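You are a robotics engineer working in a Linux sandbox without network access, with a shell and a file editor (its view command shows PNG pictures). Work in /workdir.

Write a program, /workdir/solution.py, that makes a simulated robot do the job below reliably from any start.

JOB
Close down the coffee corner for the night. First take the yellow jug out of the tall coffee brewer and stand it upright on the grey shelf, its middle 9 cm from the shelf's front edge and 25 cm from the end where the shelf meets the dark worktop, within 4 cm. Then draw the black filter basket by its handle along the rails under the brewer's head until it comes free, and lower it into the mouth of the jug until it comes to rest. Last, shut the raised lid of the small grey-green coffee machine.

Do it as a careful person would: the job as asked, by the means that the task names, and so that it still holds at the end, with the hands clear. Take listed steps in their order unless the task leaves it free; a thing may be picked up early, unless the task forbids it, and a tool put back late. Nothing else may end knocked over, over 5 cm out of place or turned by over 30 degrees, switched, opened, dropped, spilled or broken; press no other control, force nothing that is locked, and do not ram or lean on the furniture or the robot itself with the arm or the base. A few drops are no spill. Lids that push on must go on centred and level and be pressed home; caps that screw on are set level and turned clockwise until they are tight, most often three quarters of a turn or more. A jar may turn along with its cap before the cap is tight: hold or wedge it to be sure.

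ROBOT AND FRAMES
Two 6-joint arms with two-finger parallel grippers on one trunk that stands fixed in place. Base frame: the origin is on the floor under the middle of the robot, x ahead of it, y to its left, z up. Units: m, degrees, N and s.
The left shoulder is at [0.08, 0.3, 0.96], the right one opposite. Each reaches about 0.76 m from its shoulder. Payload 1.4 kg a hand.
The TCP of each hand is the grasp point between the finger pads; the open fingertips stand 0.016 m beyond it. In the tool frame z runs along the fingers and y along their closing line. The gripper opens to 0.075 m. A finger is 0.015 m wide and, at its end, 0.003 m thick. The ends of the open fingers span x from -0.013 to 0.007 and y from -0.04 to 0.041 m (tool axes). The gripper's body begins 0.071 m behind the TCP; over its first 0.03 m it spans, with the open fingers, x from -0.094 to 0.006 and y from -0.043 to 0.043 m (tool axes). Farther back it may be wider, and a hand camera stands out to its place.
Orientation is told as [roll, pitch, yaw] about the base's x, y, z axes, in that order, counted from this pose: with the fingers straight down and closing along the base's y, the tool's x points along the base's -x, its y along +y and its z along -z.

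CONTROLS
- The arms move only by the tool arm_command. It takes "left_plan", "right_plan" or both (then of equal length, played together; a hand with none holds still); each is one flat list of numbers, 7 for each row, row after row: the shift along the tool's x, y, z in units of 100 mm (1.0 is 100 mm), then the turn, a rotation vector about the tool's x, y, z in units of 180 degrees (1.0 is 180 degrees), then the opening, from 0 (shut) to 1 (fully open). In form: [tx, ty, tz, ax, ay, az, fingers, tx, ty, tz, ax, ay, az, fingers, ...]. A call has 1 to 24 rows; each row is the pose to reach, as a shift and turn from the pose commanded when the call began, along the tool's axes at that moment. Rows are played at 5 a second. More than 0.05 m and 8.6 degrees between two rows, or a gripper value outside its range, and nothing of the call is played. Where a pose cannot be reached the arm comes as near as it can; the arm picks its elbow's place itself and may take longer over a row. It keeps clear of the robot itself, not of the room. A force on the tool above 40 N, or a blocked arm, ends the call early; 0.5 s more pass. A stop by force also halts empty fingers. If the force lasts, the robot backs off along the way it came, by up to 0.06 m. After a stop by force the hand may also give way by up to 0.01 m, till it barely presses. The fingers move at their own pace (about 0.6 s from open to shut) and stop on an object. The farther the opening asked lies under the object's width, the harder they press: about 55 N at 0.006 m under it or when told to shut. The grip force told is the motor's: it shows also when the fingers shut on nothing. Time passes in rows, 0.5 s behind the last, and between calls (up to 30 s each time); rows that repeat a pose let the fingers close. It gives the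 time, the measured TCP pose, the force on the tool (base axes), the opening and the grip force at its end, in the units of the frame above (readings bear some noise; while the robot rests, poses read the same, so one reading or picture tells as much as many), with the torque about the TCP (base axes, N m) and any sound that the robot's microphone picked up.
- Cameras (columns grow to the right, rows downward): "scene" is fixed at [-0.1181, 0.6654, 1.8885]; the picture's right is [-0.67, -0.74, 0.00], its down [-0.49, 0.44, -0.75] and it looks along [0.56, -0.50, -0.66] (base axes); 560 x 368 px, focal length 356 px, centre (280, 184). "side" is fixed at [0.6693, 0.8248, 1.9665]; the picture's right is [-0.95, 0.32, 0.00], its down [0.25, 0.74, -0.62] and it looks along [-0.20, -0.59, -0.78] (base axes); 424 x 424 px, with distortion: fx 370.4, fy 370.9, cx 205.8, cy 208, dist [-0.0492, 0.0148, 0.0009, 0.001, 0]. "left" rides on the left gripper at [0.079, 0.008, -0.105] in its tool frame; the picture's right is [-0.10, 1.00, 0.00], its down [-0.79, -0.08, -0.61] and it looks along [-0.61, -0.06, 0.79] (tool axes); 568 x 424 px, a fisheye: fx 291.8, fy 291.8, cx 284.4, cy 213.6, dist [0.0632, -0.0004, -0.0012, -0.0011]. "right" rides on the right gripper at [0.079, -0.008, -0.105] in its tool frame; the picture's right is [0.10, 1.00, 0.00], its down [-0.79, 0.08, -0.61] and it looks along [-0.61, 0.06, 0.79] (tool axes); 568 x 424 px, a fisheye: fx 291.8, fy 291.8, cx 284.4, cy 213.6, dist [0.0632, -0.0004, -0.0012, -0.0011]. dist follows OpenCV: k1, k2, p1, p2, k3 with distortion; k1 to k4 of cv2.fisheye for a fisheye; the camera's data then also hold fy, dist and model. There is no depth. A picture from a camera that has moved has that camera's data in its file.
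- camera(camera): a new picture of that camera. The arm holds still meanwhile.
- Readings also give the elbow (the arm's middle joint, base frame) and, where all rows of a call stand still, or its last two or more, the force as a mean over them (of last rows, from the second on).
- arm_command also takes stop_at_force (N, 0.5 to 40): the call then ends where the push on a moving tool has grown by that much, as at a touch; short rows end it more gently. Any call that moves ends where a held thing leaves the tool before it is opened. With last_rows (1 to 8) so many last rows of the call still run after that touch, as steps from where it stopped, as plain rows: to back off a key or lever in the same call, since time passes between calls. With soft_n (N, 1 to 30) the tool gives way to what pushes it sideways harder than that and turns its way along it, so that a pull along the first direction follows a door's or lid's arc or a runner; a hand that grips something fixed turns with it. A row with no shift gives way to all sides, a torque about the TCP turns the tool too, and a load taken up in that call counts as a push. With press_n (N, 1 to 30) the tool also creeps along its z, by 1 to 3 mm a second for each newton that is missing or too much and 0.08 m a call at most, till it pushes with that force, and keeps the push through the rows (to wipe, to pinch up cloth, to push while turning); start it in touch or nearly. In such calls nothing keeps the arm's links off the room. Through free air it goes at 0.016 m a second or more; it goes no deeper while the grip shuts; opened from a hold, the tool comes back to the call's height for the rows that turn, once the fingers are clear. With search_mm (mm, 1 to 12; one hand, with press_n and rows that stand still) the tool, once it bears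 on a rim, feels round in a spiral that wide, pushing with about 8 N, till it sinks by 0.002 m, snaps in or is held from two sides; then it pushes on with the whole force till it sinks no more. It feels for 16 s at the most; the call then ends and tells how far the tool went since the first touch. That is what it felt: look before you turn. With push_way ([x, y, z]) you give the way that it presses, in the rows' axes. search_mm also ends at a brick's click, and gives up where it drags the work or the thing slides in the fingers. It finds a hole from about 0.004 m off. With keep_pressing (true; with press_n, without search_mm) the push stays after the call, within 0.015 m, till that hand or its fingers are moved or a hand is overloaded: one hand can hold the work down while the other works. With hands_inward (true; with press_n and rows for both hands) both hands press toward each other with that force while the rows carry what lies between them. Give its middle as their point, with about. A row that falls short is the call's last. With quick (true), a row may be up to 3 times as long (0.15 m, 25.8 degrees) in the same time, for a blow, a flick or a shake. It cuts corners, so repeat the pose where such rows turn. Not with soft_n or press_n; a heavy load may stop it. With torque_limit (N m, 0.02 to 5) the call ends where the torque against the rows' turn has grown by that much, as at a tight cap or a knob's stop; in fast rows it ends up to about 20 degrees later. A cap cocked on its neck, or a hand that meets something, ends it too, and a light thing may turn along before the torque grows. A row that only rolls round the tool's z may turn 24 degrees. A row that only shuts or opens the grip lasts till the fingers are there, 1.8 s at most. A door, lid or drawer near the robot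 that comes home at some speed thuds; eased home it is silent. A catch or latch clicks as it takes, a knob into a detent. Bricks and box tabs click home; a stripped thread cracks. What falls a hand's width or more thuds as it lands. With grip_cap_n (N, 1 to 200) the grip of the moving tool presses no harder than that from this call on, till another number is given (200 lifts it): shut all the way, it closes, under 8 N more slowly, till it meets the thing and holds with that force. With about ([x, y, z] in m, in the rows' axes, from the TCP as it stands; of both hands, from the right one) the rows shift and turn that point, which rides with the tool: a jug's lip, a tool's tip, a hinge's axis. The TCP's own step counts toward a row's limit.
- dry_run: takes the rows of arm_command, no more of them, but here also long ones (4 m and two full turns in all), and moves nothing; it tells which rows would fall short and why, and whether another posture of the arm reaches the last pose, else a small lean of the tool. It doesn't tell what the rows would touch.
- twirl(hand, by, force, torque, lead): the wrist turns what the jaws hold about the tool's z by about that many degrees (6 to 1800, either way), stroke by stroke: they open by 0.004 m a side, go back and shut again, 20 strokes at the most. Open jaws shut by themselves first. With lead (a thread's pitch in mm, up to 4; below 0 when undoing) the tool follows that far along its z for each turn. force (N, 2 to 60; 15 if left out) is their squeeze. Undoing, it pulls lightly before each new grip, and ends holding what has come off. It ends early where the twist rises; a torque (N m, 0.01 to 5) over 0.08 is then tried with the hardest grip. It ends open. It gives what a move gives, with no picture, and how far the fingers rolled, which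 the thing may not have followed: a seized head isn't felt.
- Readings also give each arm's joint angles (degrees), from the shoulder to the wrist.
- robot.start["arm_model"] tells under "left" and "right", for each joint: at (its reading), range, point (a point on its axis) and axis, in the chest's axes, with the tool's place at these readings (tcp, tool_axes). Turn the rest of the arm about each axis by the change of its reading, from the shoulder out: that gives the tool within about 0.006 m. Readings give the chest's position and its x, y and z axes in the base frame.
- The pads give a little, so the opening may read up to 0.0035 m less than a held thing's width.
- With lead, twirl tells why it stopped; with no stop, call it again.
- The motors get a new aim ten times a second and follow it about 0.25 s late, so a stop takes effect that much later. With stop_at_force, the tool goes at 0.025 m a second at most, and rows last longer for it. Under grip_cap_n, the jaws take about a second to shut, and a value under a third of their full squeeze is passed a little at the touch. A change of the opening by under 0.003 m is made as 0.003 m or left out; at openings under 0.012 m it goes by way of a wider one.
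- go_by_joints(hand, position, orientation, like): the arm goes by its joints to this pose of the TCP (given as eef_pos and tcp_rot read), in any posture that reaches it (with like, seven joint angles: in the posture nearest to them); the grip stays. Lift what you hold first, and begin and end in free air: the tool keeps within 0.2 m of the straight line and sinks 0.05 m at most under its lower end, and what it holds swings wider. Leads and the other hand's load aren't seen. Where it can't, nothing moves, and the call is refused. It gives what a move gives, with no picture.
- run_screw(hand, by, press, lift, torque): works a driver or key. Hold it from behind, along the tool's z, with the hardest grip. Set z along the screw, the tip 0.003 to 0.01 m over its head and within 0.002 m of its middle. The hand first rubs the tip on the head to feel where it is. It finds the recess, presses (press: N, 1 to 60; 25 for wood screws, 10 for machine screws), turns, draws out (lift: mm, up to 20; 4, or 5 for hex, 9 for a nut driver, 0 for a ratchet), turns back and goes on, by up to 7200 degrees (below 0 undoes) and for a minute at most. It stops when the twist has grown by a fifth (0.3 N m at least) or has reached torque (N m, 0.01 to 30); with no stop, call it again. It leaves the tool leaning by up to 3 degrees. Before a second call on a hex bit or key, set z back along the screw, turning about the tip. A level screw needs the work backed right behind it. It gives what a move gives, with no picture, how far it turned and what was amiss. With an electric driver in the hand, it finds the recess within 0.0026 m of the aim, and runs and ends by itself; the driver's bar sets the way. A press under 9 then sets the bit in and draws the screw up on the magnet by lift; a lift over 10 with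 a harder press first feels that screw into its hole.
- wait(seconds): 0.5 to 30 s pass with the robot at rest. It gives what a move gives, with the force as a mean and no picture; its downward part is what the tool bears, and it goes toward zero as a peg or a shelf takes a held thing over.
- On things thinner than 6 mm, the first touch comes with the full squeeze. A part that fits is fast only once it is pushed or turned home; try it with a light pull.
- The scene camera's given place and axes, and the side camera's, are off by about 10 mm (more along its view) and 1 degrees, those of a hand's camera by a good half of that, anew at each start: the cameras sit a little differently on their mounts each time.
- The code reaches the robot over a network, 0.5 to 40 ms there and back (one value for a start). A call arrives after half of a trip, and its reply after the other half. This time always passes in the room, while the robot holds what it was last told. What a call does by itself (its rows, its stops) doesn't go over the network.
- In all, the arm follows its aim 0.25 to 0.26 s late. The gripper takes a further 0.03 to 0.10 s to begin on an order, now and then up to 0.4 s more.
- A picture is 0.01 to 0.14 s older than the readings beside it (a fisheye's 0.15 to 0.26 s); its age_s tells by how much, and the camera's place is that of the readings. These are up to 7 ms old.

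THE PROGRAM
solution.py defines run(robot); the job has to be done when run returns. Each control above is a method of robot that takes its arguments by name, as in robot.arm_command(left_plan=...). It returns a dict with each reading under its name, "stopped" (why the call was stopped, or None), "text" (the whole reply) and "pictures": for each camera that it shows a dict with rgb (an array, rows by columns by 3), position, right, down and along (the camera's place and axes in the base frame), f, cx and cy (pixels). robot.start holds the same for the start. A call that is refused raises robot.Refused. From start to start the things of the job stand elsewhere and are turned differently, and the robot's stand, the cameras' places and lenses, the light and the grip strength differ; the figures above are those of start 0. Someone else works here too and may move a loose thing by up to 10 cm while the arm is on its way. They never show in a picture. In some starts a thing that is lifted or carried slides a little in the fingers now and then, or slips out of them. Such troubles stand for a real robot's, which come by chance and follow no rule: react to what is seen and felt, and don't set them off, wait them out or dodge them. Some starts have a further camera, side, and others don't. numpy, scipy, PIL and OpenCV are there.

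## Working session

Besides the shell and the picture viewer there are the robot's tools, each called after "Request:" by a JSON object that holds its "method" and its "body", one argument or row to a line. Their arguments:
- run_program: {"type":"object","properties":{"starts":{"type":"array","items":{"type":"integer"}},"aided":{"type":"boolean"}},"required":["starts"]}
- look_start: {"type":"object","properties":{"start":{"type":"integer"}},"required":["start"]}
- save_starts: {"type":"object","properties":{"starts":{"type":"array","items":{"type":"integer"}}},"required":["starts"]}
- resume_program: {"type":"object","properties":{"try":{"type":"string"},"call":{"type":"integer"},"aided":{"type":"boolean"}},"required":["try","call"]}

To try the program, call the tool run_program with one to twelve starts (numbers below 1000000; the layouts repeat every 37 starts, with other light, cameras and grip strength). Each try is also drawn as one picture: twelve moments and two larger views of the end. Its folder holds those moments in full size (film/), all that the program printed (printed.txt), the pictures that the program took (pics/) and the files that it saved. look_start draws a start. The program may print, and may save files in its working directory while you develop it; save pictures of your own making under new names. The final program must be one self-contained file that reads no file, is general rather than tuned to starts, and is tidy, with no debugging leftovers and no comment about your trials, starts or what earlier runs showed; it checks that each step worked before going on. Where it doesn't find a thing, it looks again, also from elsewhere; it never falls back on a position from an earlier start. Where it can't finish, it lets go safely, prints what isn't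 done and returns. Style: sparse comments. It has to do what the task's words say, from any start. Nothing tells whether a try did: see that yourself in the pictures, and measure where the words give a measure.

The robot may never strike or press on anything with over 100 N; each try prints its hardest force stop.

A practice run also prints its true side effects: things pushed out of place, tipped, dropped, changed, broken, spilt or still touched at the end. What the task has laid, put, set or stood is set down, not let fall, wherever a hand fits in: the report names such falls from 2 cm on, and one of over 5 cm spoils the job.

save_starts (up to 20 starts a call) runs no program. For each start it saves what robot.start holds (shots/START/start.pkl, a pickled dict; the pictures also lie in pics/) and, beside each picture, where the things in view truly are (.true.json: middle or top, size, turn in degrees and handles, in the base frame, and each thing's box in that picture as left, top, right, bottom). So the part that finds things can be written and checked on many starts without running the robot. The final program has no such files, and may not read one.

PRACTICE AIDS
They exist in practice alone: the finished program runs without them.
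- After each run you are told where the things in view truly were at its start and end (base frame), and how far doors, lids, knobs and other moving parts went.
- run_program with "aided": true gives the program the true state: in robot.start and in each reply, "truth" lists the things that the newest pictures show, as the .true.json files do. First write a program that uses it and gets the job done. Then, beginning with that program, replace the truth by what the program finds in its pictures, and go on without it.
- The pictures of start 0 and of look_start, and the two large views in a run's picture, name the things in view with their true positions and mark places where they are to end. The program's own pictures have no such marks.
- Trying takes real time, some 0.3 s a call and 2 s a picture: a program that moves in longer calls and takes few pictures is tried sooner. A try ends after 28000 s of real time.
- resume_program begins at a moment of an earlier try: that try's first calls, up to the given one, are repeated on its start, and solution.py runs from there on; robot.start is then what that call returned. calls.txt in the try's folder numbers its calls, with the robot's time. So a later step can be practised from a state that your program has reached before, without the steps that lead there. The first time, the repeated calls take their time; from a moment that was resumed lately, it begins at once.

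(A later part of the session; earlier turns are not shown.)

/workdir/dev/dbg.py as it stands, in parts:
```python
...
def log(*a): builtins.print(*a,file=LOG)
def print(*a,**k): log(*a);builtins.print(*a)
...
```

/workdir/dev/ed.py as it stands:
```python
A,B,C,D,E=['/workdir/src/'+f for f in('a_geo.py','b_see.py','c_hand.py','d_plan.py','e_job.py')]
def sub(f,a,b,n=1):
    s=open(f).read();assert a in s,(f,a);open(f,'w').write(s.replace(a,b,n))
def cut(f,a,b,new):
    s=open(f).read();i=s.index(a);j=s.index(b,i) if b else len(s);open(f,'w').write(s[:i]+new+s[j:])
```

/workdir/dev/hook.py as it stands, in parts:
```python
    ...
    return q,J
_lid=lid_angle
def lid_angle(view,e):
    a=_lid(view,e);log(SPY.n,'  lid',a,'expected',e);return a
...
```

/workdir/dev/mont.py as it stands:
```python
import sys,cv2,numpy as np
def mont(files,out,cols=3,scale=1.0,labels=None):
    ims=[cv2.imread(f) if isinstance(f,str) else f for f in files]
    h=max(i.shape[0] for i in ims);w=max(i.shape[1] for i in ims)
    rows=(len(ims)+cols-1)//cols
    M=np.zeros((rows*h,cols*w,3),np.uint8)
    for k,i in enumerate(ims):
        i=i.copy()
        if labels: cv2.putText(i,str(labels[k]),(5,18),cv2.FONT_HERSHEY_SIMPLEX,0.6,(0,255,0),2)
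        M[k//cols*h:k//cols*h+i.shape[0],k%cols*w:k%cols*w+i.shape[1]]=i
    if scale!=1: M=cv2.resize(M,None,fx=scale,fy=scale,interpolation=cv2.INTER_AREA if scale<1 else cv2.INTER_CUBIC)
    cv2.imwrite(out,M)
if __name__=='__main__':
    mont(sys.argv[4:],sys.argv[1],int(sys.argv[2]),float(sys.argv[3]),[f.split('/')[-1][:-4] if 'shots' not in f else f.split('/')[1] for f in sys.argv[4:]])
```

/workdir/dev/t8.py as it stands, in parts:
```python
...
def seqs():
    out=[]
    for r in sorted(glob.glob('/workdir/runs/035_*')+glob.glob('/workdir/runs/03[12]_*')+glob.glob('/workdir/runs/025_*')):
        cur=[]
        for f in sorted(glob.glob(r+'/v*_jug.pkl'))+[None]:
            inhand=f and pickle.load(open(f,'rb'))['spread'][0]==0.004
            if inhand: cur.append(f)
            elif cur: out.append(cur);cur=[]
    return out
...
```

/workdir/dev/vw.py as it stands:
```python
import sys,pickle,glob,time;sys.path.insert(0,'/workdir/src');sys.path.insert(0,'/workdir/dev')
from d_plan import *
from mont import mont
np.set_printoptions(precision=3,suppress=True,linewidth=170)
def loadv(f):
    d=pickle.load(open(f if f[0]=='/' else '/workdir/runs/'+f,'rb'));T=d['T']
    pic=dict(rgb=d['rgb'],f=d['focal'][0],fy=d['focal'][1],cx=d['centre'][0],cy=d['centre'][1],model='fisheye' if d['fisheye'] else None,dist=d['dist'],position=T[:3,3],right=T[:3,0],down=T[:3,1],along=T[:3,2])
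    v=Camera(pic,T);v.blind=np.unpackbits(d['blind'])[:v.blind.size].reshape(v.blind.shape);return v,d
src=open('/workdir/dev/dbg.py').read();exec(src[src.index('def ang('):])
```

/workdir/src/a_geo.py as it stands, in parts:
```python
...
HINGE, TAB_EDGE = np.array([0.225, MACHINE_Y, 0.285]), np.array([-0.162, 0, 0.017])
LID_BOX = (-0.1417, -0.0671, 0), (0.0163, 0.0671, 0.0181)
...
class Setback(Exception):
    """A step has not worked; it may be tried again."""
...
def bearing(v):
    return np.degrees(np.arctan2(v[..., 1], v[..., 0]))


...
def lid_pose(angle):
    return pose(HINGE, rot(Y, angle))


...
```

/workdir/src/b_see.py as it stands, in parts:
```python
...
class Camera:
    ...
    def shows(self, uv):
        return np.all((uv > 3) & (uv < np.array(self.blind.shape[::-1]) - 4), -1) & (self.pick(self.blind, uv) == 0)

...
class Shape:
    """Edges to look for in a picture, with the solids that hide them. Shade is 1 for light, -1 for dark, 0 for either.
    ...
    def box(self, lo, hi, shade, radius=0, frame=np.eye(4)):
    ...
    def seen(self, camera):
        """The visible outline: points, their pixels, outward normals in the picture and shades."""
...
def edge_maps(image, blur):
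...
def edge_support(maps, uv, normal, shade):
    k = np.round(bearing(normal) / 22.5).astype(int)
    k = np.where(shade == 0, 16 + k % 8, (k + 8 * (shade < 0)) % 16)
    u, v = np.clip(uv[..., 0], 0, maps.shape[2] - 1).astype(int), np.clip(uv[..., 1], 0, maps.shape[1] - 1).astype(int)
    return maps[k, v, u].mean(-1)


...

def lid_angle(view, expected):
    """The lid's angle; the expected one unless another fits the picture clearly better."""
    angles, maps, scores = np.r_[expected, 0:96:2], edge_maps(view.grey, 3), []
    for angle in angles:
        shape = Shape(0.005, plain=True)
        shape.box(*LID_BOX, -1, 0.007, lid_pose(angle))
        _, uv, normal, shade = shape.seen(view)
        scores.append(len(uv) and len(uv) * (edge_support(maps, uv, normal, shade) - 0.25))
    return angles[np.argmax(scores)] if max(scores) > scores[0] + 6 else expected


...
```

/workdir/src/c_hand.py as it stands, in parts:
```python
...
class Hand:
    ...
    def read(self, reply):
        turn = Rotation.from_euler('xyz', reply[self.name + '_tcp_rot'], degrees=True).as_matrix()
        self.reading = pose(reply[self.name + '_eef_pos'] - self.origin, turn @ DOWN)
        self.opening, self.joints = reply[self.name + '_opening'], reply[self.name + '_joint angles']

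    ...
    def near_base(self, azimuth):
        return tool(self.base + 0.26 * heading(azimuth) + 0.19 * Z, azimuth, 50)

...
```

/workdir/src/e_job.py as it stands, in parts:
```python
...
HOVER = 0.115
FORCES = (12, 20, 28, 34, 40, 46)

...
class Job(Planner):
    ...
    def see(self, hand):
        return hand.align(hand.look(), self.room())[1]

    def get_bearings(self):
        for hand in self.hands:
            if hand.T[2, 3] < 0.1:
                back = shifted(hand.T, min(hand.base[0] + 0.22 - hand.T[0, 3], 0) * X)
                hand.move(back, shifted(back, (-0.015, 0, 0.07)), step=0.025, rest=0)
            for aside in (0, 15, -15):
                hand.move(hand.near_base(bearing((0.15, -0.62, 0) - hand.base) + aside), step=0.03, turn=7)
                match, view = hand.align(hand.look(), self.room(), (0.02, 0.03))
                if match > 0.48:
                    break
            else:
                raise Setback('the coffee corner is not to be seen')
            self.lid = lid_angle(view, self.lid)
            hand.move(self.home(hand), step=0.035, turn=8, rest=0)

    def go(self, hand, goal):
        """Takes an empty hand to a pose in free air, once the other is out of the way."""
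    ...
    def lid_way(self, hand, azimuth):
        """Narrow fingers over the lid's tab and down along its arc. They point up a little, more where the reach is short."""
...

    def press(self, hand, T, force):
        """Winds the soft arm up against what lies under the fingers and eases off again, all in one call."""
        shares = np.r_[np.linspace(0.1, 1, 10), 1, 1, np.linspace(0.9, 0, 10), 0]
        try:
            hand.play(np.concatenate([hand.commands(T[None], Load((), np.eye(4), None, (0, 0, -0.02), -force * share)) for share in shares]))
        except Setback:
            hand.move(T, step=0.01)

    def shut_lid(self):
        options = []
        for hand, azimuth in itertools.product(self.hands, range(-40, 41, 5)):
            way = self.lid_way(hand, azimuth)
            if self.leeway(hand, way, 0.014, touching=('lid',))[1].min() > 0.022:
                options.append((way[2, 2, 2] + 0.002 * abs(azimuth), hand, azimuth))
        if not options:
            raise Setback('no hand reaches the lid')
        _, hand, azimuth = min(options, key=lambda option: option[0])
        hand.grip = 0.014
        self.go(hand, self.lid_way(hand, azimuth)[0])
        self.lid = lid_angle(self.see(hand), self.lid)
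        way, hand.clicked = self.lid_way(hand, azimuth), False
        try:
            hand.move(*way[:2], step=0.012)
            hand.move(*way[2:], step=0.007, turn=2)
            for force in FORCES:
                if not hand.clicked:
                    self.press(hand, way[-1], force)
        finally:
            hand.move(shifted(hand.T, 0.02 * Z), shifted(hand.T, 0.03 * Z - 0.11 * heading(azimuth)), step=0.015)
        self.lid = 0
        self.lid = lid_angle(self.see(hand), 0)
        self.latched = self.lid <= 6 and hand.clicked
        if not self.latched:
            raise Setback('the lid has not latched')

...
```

```bash
cd /workdir/dev; cat > t9.py <<'EOF'
from vw import *
import re
from multiprocessing import Pool
def scores(view,angles):
    maps=edge_maps(view.grey,3);out=[]
    for angle in angles:
        shape=Shape(0.005,plain=True);shape.box(*LID_BOX,-1,0.007,lid_pose(angle))
        _,uv,normal,shade=shape.seen(view)
        out.append(len(uv) and len(uv)*(edge_support(maps,uv,normal,shade)-.25))
    return np.array(out)
def job(r):
    res=[]
    for n,e in re.findall(r'^(\d+)   lid (\S+) expected',open(r+'/log.txt').read(),re.M):
        f=glob.glob(f'{r}/v{int(n):03d}_al_*.pkl')
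        if not f: continue
        v,d=loadv(f[0]);A=np.arange(0,96,2);s=scores(v,A)
        res.append('%s %2d:%3.0f (0:%3.0f 60:%3.0f)'%(f[0].split('_')[-1][0],A[s.argmax()],s.max(),s[0],s[30]))
    return r[14:],res
for r,res in Pool(2).map(job,sorted(glob.glob('/workdir/runs/03[1255]_*')+glob.glob('/workdir/runs/025_*')+glob.glob('/workdir/runs/019_*'))): print(r.ljust(12),' | '.join(res))
EOF
OMP_NUM_THREADS=1 python t9.py
```

```text
019_start100 l 60: 20 (0:-11 60: 20) | r 78: 14 (0: -6 60: 13) | l 60: 20 (0:  0 60: 20) | l  0:  9 (0:  9 60:-13)
019_start107 l 44: 15 (0: -6 60: 14) | r 60: 26 (0:-13 60: 26) | l 60: 21 (0:  0 60: 21) | l  0: 14 (0: 14 60:-14)
019_start82  l 60: 25 (0:-15 60: 25) | r 64: 19 (0:-16 60: 18)
019_start87  l 62: 28 (0:-16 60: 27) | r 62: 24 (0:-19 60: 24) | r 60: 17 (0:  0 60: 17) | r  0:  2 (0:  2 60:-17)
019_start91  l 62: 24 (0:-13 60: 24) | r 62: 27 (0:-18 60: 26) | r 60: 17 (0:  0 60: 17) | r  0:  3 (0:  3 60:-16)
019_start94  l 62: 24 (0:-13 60: 24) | r 62: 20 (0:-17 60: 19) | l 60: 23 (0:  0 60: 23) | l  0: 40 (0: 40 60:-20)
019_start96  l 62: 26 (0:-12 60: 26) | r 62: 21 (0:-18 60: 20) | r 60: 16 (0:  0 60: 16) | r  0: -1 (0: -1 60:-17)
019_start99  l 62: 32 (0:-12 60: 31) | r 64: 20 (0:-18 60: 18) | r 60: 19 (0:  0 60: 19) | r  0:  8 (0:  8 60:-17)
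025_start111 l 62: 22 (0:-15 60: 22) | r 66: 17 (0:-14 60: 15) | l 60: 20 (0:  0 60: 20) | l  0: 13 (0: 13 60:-17)
025_start112 l 60: 43 (0:-11 60: 43) | r 62: 18 (0:-18 60: 18) | r 60: 14 (0:  0 60: 14) | r  0:  4 (0:  4 60:-18)
025_start113 l 64: 17 (0:-14 60: 16) | r 64: 21 (0:-18 60: 19) | r 60: 16 (0:  0 60: 16) | r  0: -0 (0: -0 60:-18)
025_start114 l 58: 36 (0:-14 60: 36) | r 60: 22 (0:-12 60: 22) | r 60: 15 (0:  0 60: 15) | r  0:  2 (0:  2 60:-19)
025_start115 l 62: 23 (0:-16 60: 23) | r 66: 17 (0:-18 60: 15) | r 60: 15 (0:  0 60: 15) | r  0:  3 (0:  3 60:-18)
025_start116 l 60: 25 (0:-15 60: 25) | r 68: 14 (0:-17 60: 12)
025_start117 l 60: 38 (0:-17 60: 38) | r 62: 30 (0:-17 60: 30) | r 60: 16 (0:  0 60: 16) | r  0: -2 (0: -2 60:-16)
025_start118 l 56: 20 (0:-14 60: 19) | r 66: 14 (0:-17 60: 12) | r 60: 16 (0:  0 60: 16) | r  0:  0 (0:  0 60:-16)
025_start119 l 62: 20 (0:-11 60: 20) | r 64: 18 (0:-14 60: 17) | l 60: 21 (0:  0 60: 21) | l  0: 13 (0: 13 60:-16)
025_start120 l 60: 50 (0:-12 60: 50) | r 70: 13 (0:-11 60: 12) | r 60: 17 (0:  0 60: 17) | r  0: 11 (0: 11 60:-16)
025_start121 l 62: 41 (0:-15 60: 41) | r 72: 14 (0: -8 60: 12) | r 60: 16 (0:  0 60: 16) | r  0:  1 (0:  1 60:-15)
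025_start122 l 62: 24 (0:-13 60: 24) | r 60: 35 (0:-14 60: 35) | r 60: 15 (0:  0 60: 15) | r  0:  0 (0:  0 60:-19)
031_start116 l 58: 24 (0:-15 60: 24) | r 68: 14 (0:-17 60: 13) | r 60: 16 (0:  0 60: 16) | r  0: -1 (0: -1 60:-17)
031_start118 l 54: 20 (0:-13 60: 20) | r 68: 15 (0:-18 60: 14) | r 60: 16 (0:  0 60: 16) | r  0:  1 (0:  1 60:-16)
031_start55  l 60: 32 (0:-17 60: 32) | r 60: 35 (0:-18 60: 35) | l 58: 16 (0:  0 60: 15) | l  0:  6 (0:  6 60:-14)
032_start123 l 62: 20 (0:-13 60: 20) | r 62: 32 (0: -9 60: 32) | r 60: 16 (0:  0 60: 16) | r  0:  9 (0:  9 60:-19)
032_start127 l 58: 27 (0:-14 60: 26) | r 62: 28 (0:-16 60: 28) | r 60: 17 (0:  0 60: 17) | r  0: -1 (0: -1 60:-17)
032_start129 l 60: 24 (0:-13 60: 24) | r 62: 23 (0:-17 60: 22) | l 60: 20 (0:  0 60: 20) | l  0: 14 (0: 14 60:-18)
032_start130 l 62: 28 (0:-13 60: 28) | r 64: 21 (0:-12 60: 20) | r 60: 16 (0:  0 60: 16) | r  0:  9 (0:  9 60:-19)
032_start131 l 66: 22 (0:-13 60: 22) | r 64: 19 (0:-16 60: 19) | l 60: 18 (0:  0 60: 18) | l  0: 17 (0: 17 60:-11)
032_start132 l 60: 20 (0:-17 60: 20) | r 62: 21 (0:-19 60: 20) | r 60: 17 (0:  0 60: 17) | r  0: 17 (0: 17 60:-16)
032_start137 l 62: 17 (0:-13 60: 17) | r 62: 19 (0:-15 60: 19) | l 60: 23 (0:  0 60: 23) | l  0: 12 (0: 12 60:-16)
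032_start140 l 58: 20 (0:-13 60: 19) | r 62: 24 (0:-10 60: 23)
032_start141 l  2:  0 (0: -0 60:  0) | r 66: 15 (0:-19 60: 14) | r 60: 17 (0:  0 60: 17) | r  0:  8 (0:  8 60:-15)
032_start143 l 60: 37 (0:-11 60: 37) | r 64: 22 (0:-16 60: 21) | r 60: 16 (0:  0 60: 16) | r  0:  2 (0:  2 60:-17)
032_start144 l 58: 22 (0:-11 60: 21) | r 58: 28 (0:-14 60: 28) | l 60: 18 (0:  0 60: 18) | l  0: 14 (0: 14 60:-12)
032_start148 l 62: 22 (0:-12 60: 21) | r 72: 12 (0:-19 60: 11) | l 60: 20 (0:  0 60: 20) | l  0: 10 (0: 10 60:-16)
035_start140 l 60: 21 (0:-13 60: 21) | r 62: 26 (0:-12 60: 25) | r 60: 16 (0:  0 60: 16) | r  0:  8 (0:  8 60:-19)
035_start152 l 60: 17 (0:-14 60: 17) | r 62: 30 (0:-17 60: 30) | r 58: 14 (0:  0 60: 14) | r  0:  1 (0:  1 60:-17)
035_start156 l 58: 23 (0:-11 60: 23) | r 64: 23 (0:-14 60: 22) | l 60: 18 (0:  0 60: 18) | l  0:  8 (0:  8 60:-14)
035_start161 l 60: 38 (0:-16 60: 38) | r 62: 31 (0:-14 60: 30) | r 60: 17 (0:  0 60: 17) | r  0:  5 (0:  5 60:-17)
035_start162 l 60: 28 (0:-13 60: 28) | r 62: 24 (0:-19 60: 22) | r 60: 17 (0:  0 60: 17) | r  0: -2 (0: -2 60:-18)
035_start163 l 60: 31 (0:-17 60: 31) | r 62: 28 (0:-15 60: 27) | r 60: 17 (0:  0 60: 17) | r  0: -0 (0: -0 60:-16)
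035_start166 l 58: 22 (0:-15 60: 22) | r 62: 24 (0:-18 60: 23) | l 60: 20 (0:  0 60: 20) | l  0: 13 (0: 13 60:-17)
035_start175 l 60: 24 (0:-14 60: 24) | r 64: 18 (0:-13 60: 17) | r 60: 18 (0:  0 60: 18) | r  0: -2 (0: -2 60:-15)
035_start176 l 58: 22 (0:-13 60: 21) | r 66: 15 (0:-18 60: 15) | r 60: 14 (0:  0 60: 14) | r  0:  6 (0:  6 60:-17)
035_start182 l 50: 15 (0: -6 60: 14) | r 64: 22 (0:-16 60: 22) | r 60: 17 (0:  0 60: 17) | r  0: -0 (0: -0 60:-20)
```

```bash
cd /workdir/dev; python - <<'EOF'
from ed import *
sub(B,'''def lid_angle(view, expected):
    """The lid's angle; the expected one unless another fits the picture clearly better."""''','''def fit_lid(view, expected):
    """Whether the lid shows, and its angle: the expected one unless another fits the picture clearly better."""''')
sub(B,'''    return angles[np.argmax(scores)] if max(scores) > scores[0] + 6 else expected''','''    return max(scores) > 6, angles[np.argmax(scores)] if max(scores) > scores[0] + 6 else expected''')
sub(E,'self.lid = lid_angle(view, self.lid)','_, self.lid = fit_lid(view, self.lid)')
sub(E,'''    def press(self, hand, T, force):''','''    def find_lid(self, hand, azimuth):
        """Looks how far the lid is raised, and brings the hand in front of its tab. A lid that is down hardly shows."""
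        start, toward = self.lid_way(hand, azimuth)[0], bearing(HINGE - hand.base)
        for T in (start, hand.near_base(toward), hand.near_base(toward + 15 * hand.side)):
            self.go(hand, T)
            shows, self.lid = fit_lid(self.see(hand), self.lid)
            if shows or self.lid <= LID_DOWN:
                break
        else:
            raise Setback('the lid is not to be seen')
        if T is not start:
            self.go(hand, self.lid_way(hand, azimuth)[0])
            self.see(hand)

    def press(self, hand, T, force):''')
sub(E,'''        self.go(hand, self.lid_way(hand, azimuth)[0])
        self.lid = lid_angle(self.see(hand), self.lid)
        way, hand''','''        self.find_lid(hand, azimuth)
        way, hand''')
sub(E,'''        self.lid = lid_angle(self.see(hand), 0)
        self.latched = self.lid <= 6 and hand.clicked''','''        _, self.lid = fit_lid(self.see(hand), 0)
        self.latched = self.lid <= LID_DOWN and hand.clicked''')
sub(E,'FORCES = (12, 20, 28, 34, 40, 46)','LID_DOWN, LID_FORCES = 6, (12, 20, 28, 34, 40, 46)')
sub(E,'for force in FORCES','for force in LID_FORCES')
sub('hook.py','''_lid=lid_angle
def lid_angle(view,e):''','''_lid=fit_lid
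def fit_lid(view,e):''')
EOF
cd ..; for n in 120 130 140; do cat src/[a-e]_*.py | awk -v n=$n 'length>n' | wc -l; done; which black autopep8 yapf pyflakes flake8 ruff; python -c "import black" 2>&1 | tail -1;  grep -n '.\{121,\}' src/[a-e]_*.py | cut -c5-
```

```text
50
19
4
ModuleNotFoundError: No module named 'black'
a_geo.py:150:    joints = [(T[:, :3, 2], 'wrist', 10), (j['up'], 'wrist', 10), (j['across'], 'knuckle', 40), (j['across'], 'elbow', 80), (j['across'], 'shoulder', 80)]
a_geo.py:154:        raised[:, :3, :3], raised[:, :3, 3] = spin.as_matrix() @ raised[:, :3, :3], j[name] + spin.apply(raised[:, :3, 3] - j[name])
a_geo.py:174:    parts = [beads((-0.044, 0, -0.095), (-0.044, 0, -0.17), 4, 0.031), beads((-0.082, 0, -0.08), (-0.082, 0, -0.088), 2, 0.014),
a_geo.py:175:             beads((0.02, 0, -0.11), (0.06, 0, -0.11), 3, 0.008), beads((0.088, -0.006, -0.11), (0.088, 0.006, -0.11), 2, 0.02)]
a_geo.py:188:    for a, b, count, radius in (('shoulder', 'elbow', 5, 0.045), ('elbow', 'knuckle', 8, 0.04), ('knuckle', 'wrist', 3, 0.034)):
a_geo.py:192:        balls.append((j['wrist'] + 0.089 * j['up'] + 0.028 * (np.cos(angle) * j['link'] + np.sin(angle) * j['across']), 0.008))
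a_geo.py:225:    return np.hypot(np.hypot(P[..., 0], P[..., 1]) - JUG_R + JUG_WALL / 2, P[..., 2] - np.clip(P[..., 2], 0, JUG_H)) - JUG_WALL / 2
a_geo.py:250:FLOORS = [((0, WALL_Y, -0.9), (0.41, 0, 0)), ((-0.21, 0, -0.9), (0.41, 1, 0)), centred(BREWER_Y, 0.027, 0.38, 0.098, 0, PLATE_Z)]
a_geo.py:254:          centred(BREWER_Y + 0.085, 0.049, 0.22, 0.015, 0.4, 0.43), centred(BREWER_Y - 0.085, 0.049, 0.22, 0.015, 0.4, 0.43),
a_geo.py:259:DRUMS = [(0.275, -0.407, 0, 0.41, 0.076, 0.076), (0.173, -0.461, 0.08, 0.27, 0.015, 0.015), (0.325, -0.27, 0, 0.255, 0.053, 0.053)]
b_see.py:46:            xy = np.stack([x * g + 2 * k[2] * x * y + k[3] * (r2 + 2 * x * x), y * g + k[2] * (r2 + 2 * y * y) + 2 * k[3] * x * y], -1)
b_see.py:50:        return image[np.clip(uv[..., 1], 0, image.shape[0] - 1).astype(int), np.clip(uv[..., 0], 0, image.shape[1] - 1).astype(int)]
b_see.py:79:        self.step, self.plain, self.edges, self.boxes, self.drums, self.screen = step, plain, np.zeros((0, 15)), [], [], None
b_see.py:83:        self.edges = np.r_[self.edges, np.column_stack(columns + [np.broadcast_to(v, len(points)) for v in (radius, shade, kind)])]
b_see.py:108:                self.line(middle - half[i] * R[:, i], middle + half[i] * R[:, i], u * R[:, j], shade, v * R[:, k], radius)
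b_see.py:122:            self.add([x, y, z0] + (z1 - z0) * share[:, None] * Z, Z, (r1 - r0) / (z1 - z0) * X, 0, r0 + (r1 - r0) * share, shade, kind)
b_see.py:155:            hidden |= (enter < leave) & (norm(start + t[..., None] * flat) < r0 + (r1 - r0) * (eye[2] + t * rise - z0) / (z1 - z0))
b_see.py:174:        good &= camera.shows(uv) & (unit(ray) @ camera.T[:3, 2] > 0.3) & (norm(tangent) * norm(ray) > 0.0005 * camera.focal[0])
b_see.py:184:        grid = (uv[:, None] + steps[:, None] * normal[:, None] + aside * normal[:, None, ::-1] * [-1, 1] - 0.5).astype(np.float32)
b_see.py:185:        profile = profile + cv2.remap(image, grid[..., 0], grid[..., 1], cv2.INTER_LINEAR, borderMode=cv2.BORDER_REPLICATE) / 3
b_see.py:231:            change = np.linalg.solve(J.T @ (J * w[:, None]) + np.diag(spread ** -2), J.T @ (w * offset) - step / spread ** 2)
b_see.py:248:        best = steps[np.argsort(0.002 * dot(steps / spread, steps / spread) - edge_support(maps[blur], moved, normal, shade))[:keep]]
b_see.py:332:    parts = [(np.array(part) + opening / 2 * Y) * [1, sign, 1] for sign in (1, -1) for part in (middle + tip, middle + root)]
b_see.py:388:    probes = [(feet - JUG_R * away, -Z), (feet + JUG_H * Z + np.sign(view.eye[2] - JUG_H - feet[:, 2:]) * JUG_R * away, Z)] * 2
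c_hand.py:56:        return placed(poses, finger_balls(opening)), np.concatenate([placed(poses, palm_balls(opening)), arm_balls(joints)], 1)
c_hand.py:123:        """Learns the readings' offset from where the corner shows in a picture; gives the match and the corrected view."""
d_plan.py:15:            yield Grip('loop', way, opening, (0.011, 0.019), min(room, 0.008) + 0.1 * height - 0.0001 * dip - 0.005 * (not deep))
d_plan.py:20:    for angle, side, (dip, merit) in itertools.product(range(0, 360, 10), (1, -1), ((15, -0.02), (20, 0), (25, 0.005), (35, 0.01))):
d_plan.py:25:        T = tool(radius * heading(angle) - (tip + rear) / 2 * heading(azimuth) + (JUG_H - depth + 0.016 * s + 0.006 * c) * Z, azimuth, dip)
d_plan.py:27:            yield Grip('rim', [shifted(backed(T, 0.09), 0.01 * Z), shifted(backed(T, 0.03), 0.007 * Z), T], 0.036, (0.003, 0.02), merit)
d_plan.py:33:    poses += [(tool((-0.123, 0, 0), aside, 0, roll), -0.00002 * abs(aside)) for aside in range(-60, 61, 10) for roll in (90, -90)]
d_plan.py:63:        for name, distance, frame in (('lid', to_lid, lid_pose(self.lid)), ('basket', to_basket, self.basket), ('jug', to_jug, self.jug)):
d_plan.py:89:        vias = [pose(T[:3, 3] + scale * random.normal(0, 0.08, 3), rot(unit(random.normal(size=3)), scale * 25) @ T[:3, :3])
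d_plan.py:137:        ending = final_cost(yaw + TURNS) + self.strain(hand, turned(places[-1:]) @ grip.way[0], grip.opening, touching=load.names)
d_plan.py:157:        """Of the (score, hand, grip) choices, the one with the cheapest carry: the cost, hand, grip and the thing's poses."""
e_job.py:22:        origin = max((find_corner(camera, np.array([0.43, 0.56, SHELF_HEIGHT]), 0.3) for camera in cameras), key=lambda fit: fit[0])[1]
e_job.py:119:                choices = [(hand, tool(spot + (0.1 + 0.004 * dip) * Z, azimuth, dip)) for hand in hands for dip in (42, 35, 28)]
e_job.py:120:            yield from itertools.islice((choice for choice in choices if self.strain(choice[0], choice[1][None], FULL_OPENING)[0] < 0.4), 1)
e_job.py:141:        sightings = [(view, jug[:3, 3]) for view, match, jug in fits if match > 0.48 and norm(jug[:3, 3] - foot) < 0.025]
e_job.py:154:        """Finds the standing jug from two sides, and from more while its handle or the basket in it stays out of sight."""
e_job.py:209:            corners[1:1] = (-0.04, 0.3 * foot[1] + 0.7 * (BREWER_Y + 0.03), 0.075), (-0.04, -0.5, 0.095), (0.04, -0.35, 0.085)
e_job.py:210:        _, hand, grip, frames = self.best_carry('jug', self.usable_grips('jug', deep, 0.012, 5), self.jug_load, strung(*corners))
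e_job.py:218:        _, hand, grip, frames = self.best_carry('jug', choices, self.jug_load, places, lambda yaw: 0.1 * np.maximum(abs(wrap(yaw - 150)) - 15, 0))
e_job.py:281:        _, hand, grip, frames = self.best_carry('basket', choices[:6] + choices[-3:], basket_load, np.r_[places, descent])
e_job.py:289:        for T in (start, hand.near_base(bearing(BASKET_HOME - hand.base)) @ pose(R=rot(Y, -20)), shifted(start, -0.04 * Z)):
e_job.py:306:        match, basket = fit_basket(view, hand.held, np.r_[0.005, 0.002, 0.002, 0.03 + 0.08 * abs(pinch[:3, 1])], about=pinch[:3, 3], jug=self.jug)
e_job.py:357:        match, jug = fit_jug(view, self.jug, [0.008, 0.008, 0.004, 0.01, 0.01, 0.001], about=JUG_H * Z, basket=hand.held)
e_job.py:423:        """Narrow fingers over the lid's tab and down along its arc. They point up a little, more where the reach is short."""
e_job.py:427:            poses = np.array([tool(edge, azimuth, dip) @ pose((-0.007, 0, 0.02 - angle / 3000)) for dip in range(-6, -36, -1)])
e_job.py:449:            hand.play(np.concatenate([hand.commands(T[None], Load((), np.eye(4), None, (0, 0, -0.02), -force * share)) for share in shares]))which: no black in (/usr/local/sbin:/usr/local/bin:/usr/sbin:/usr/bin:/sbin:/bin)
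which: no autopep8 in (/usr/local/sbin:/usr/local/bin:/usr/sbin:/usr/bin:/sbin:/bin)
which: no yapf in (/usr/local/sbin:/usr/local/bin:/usr/sbin:/usr/bin:/sbin:/bin)
which: no pyflakes in (/usr/local/sbin:/usr/local/bin:/usr/sbin:/usr/bin:/sbin:/bin)
which: no flake8 in (/usr/local/sbin:/usr/local/bin:/usr/sbin:/usr/bin:/sbin:/bin)
which: no ruff in (/usr/local/sbin:/usr/local/bin:/usr/sbin:/usr/bin:/sbin:/bin)
```

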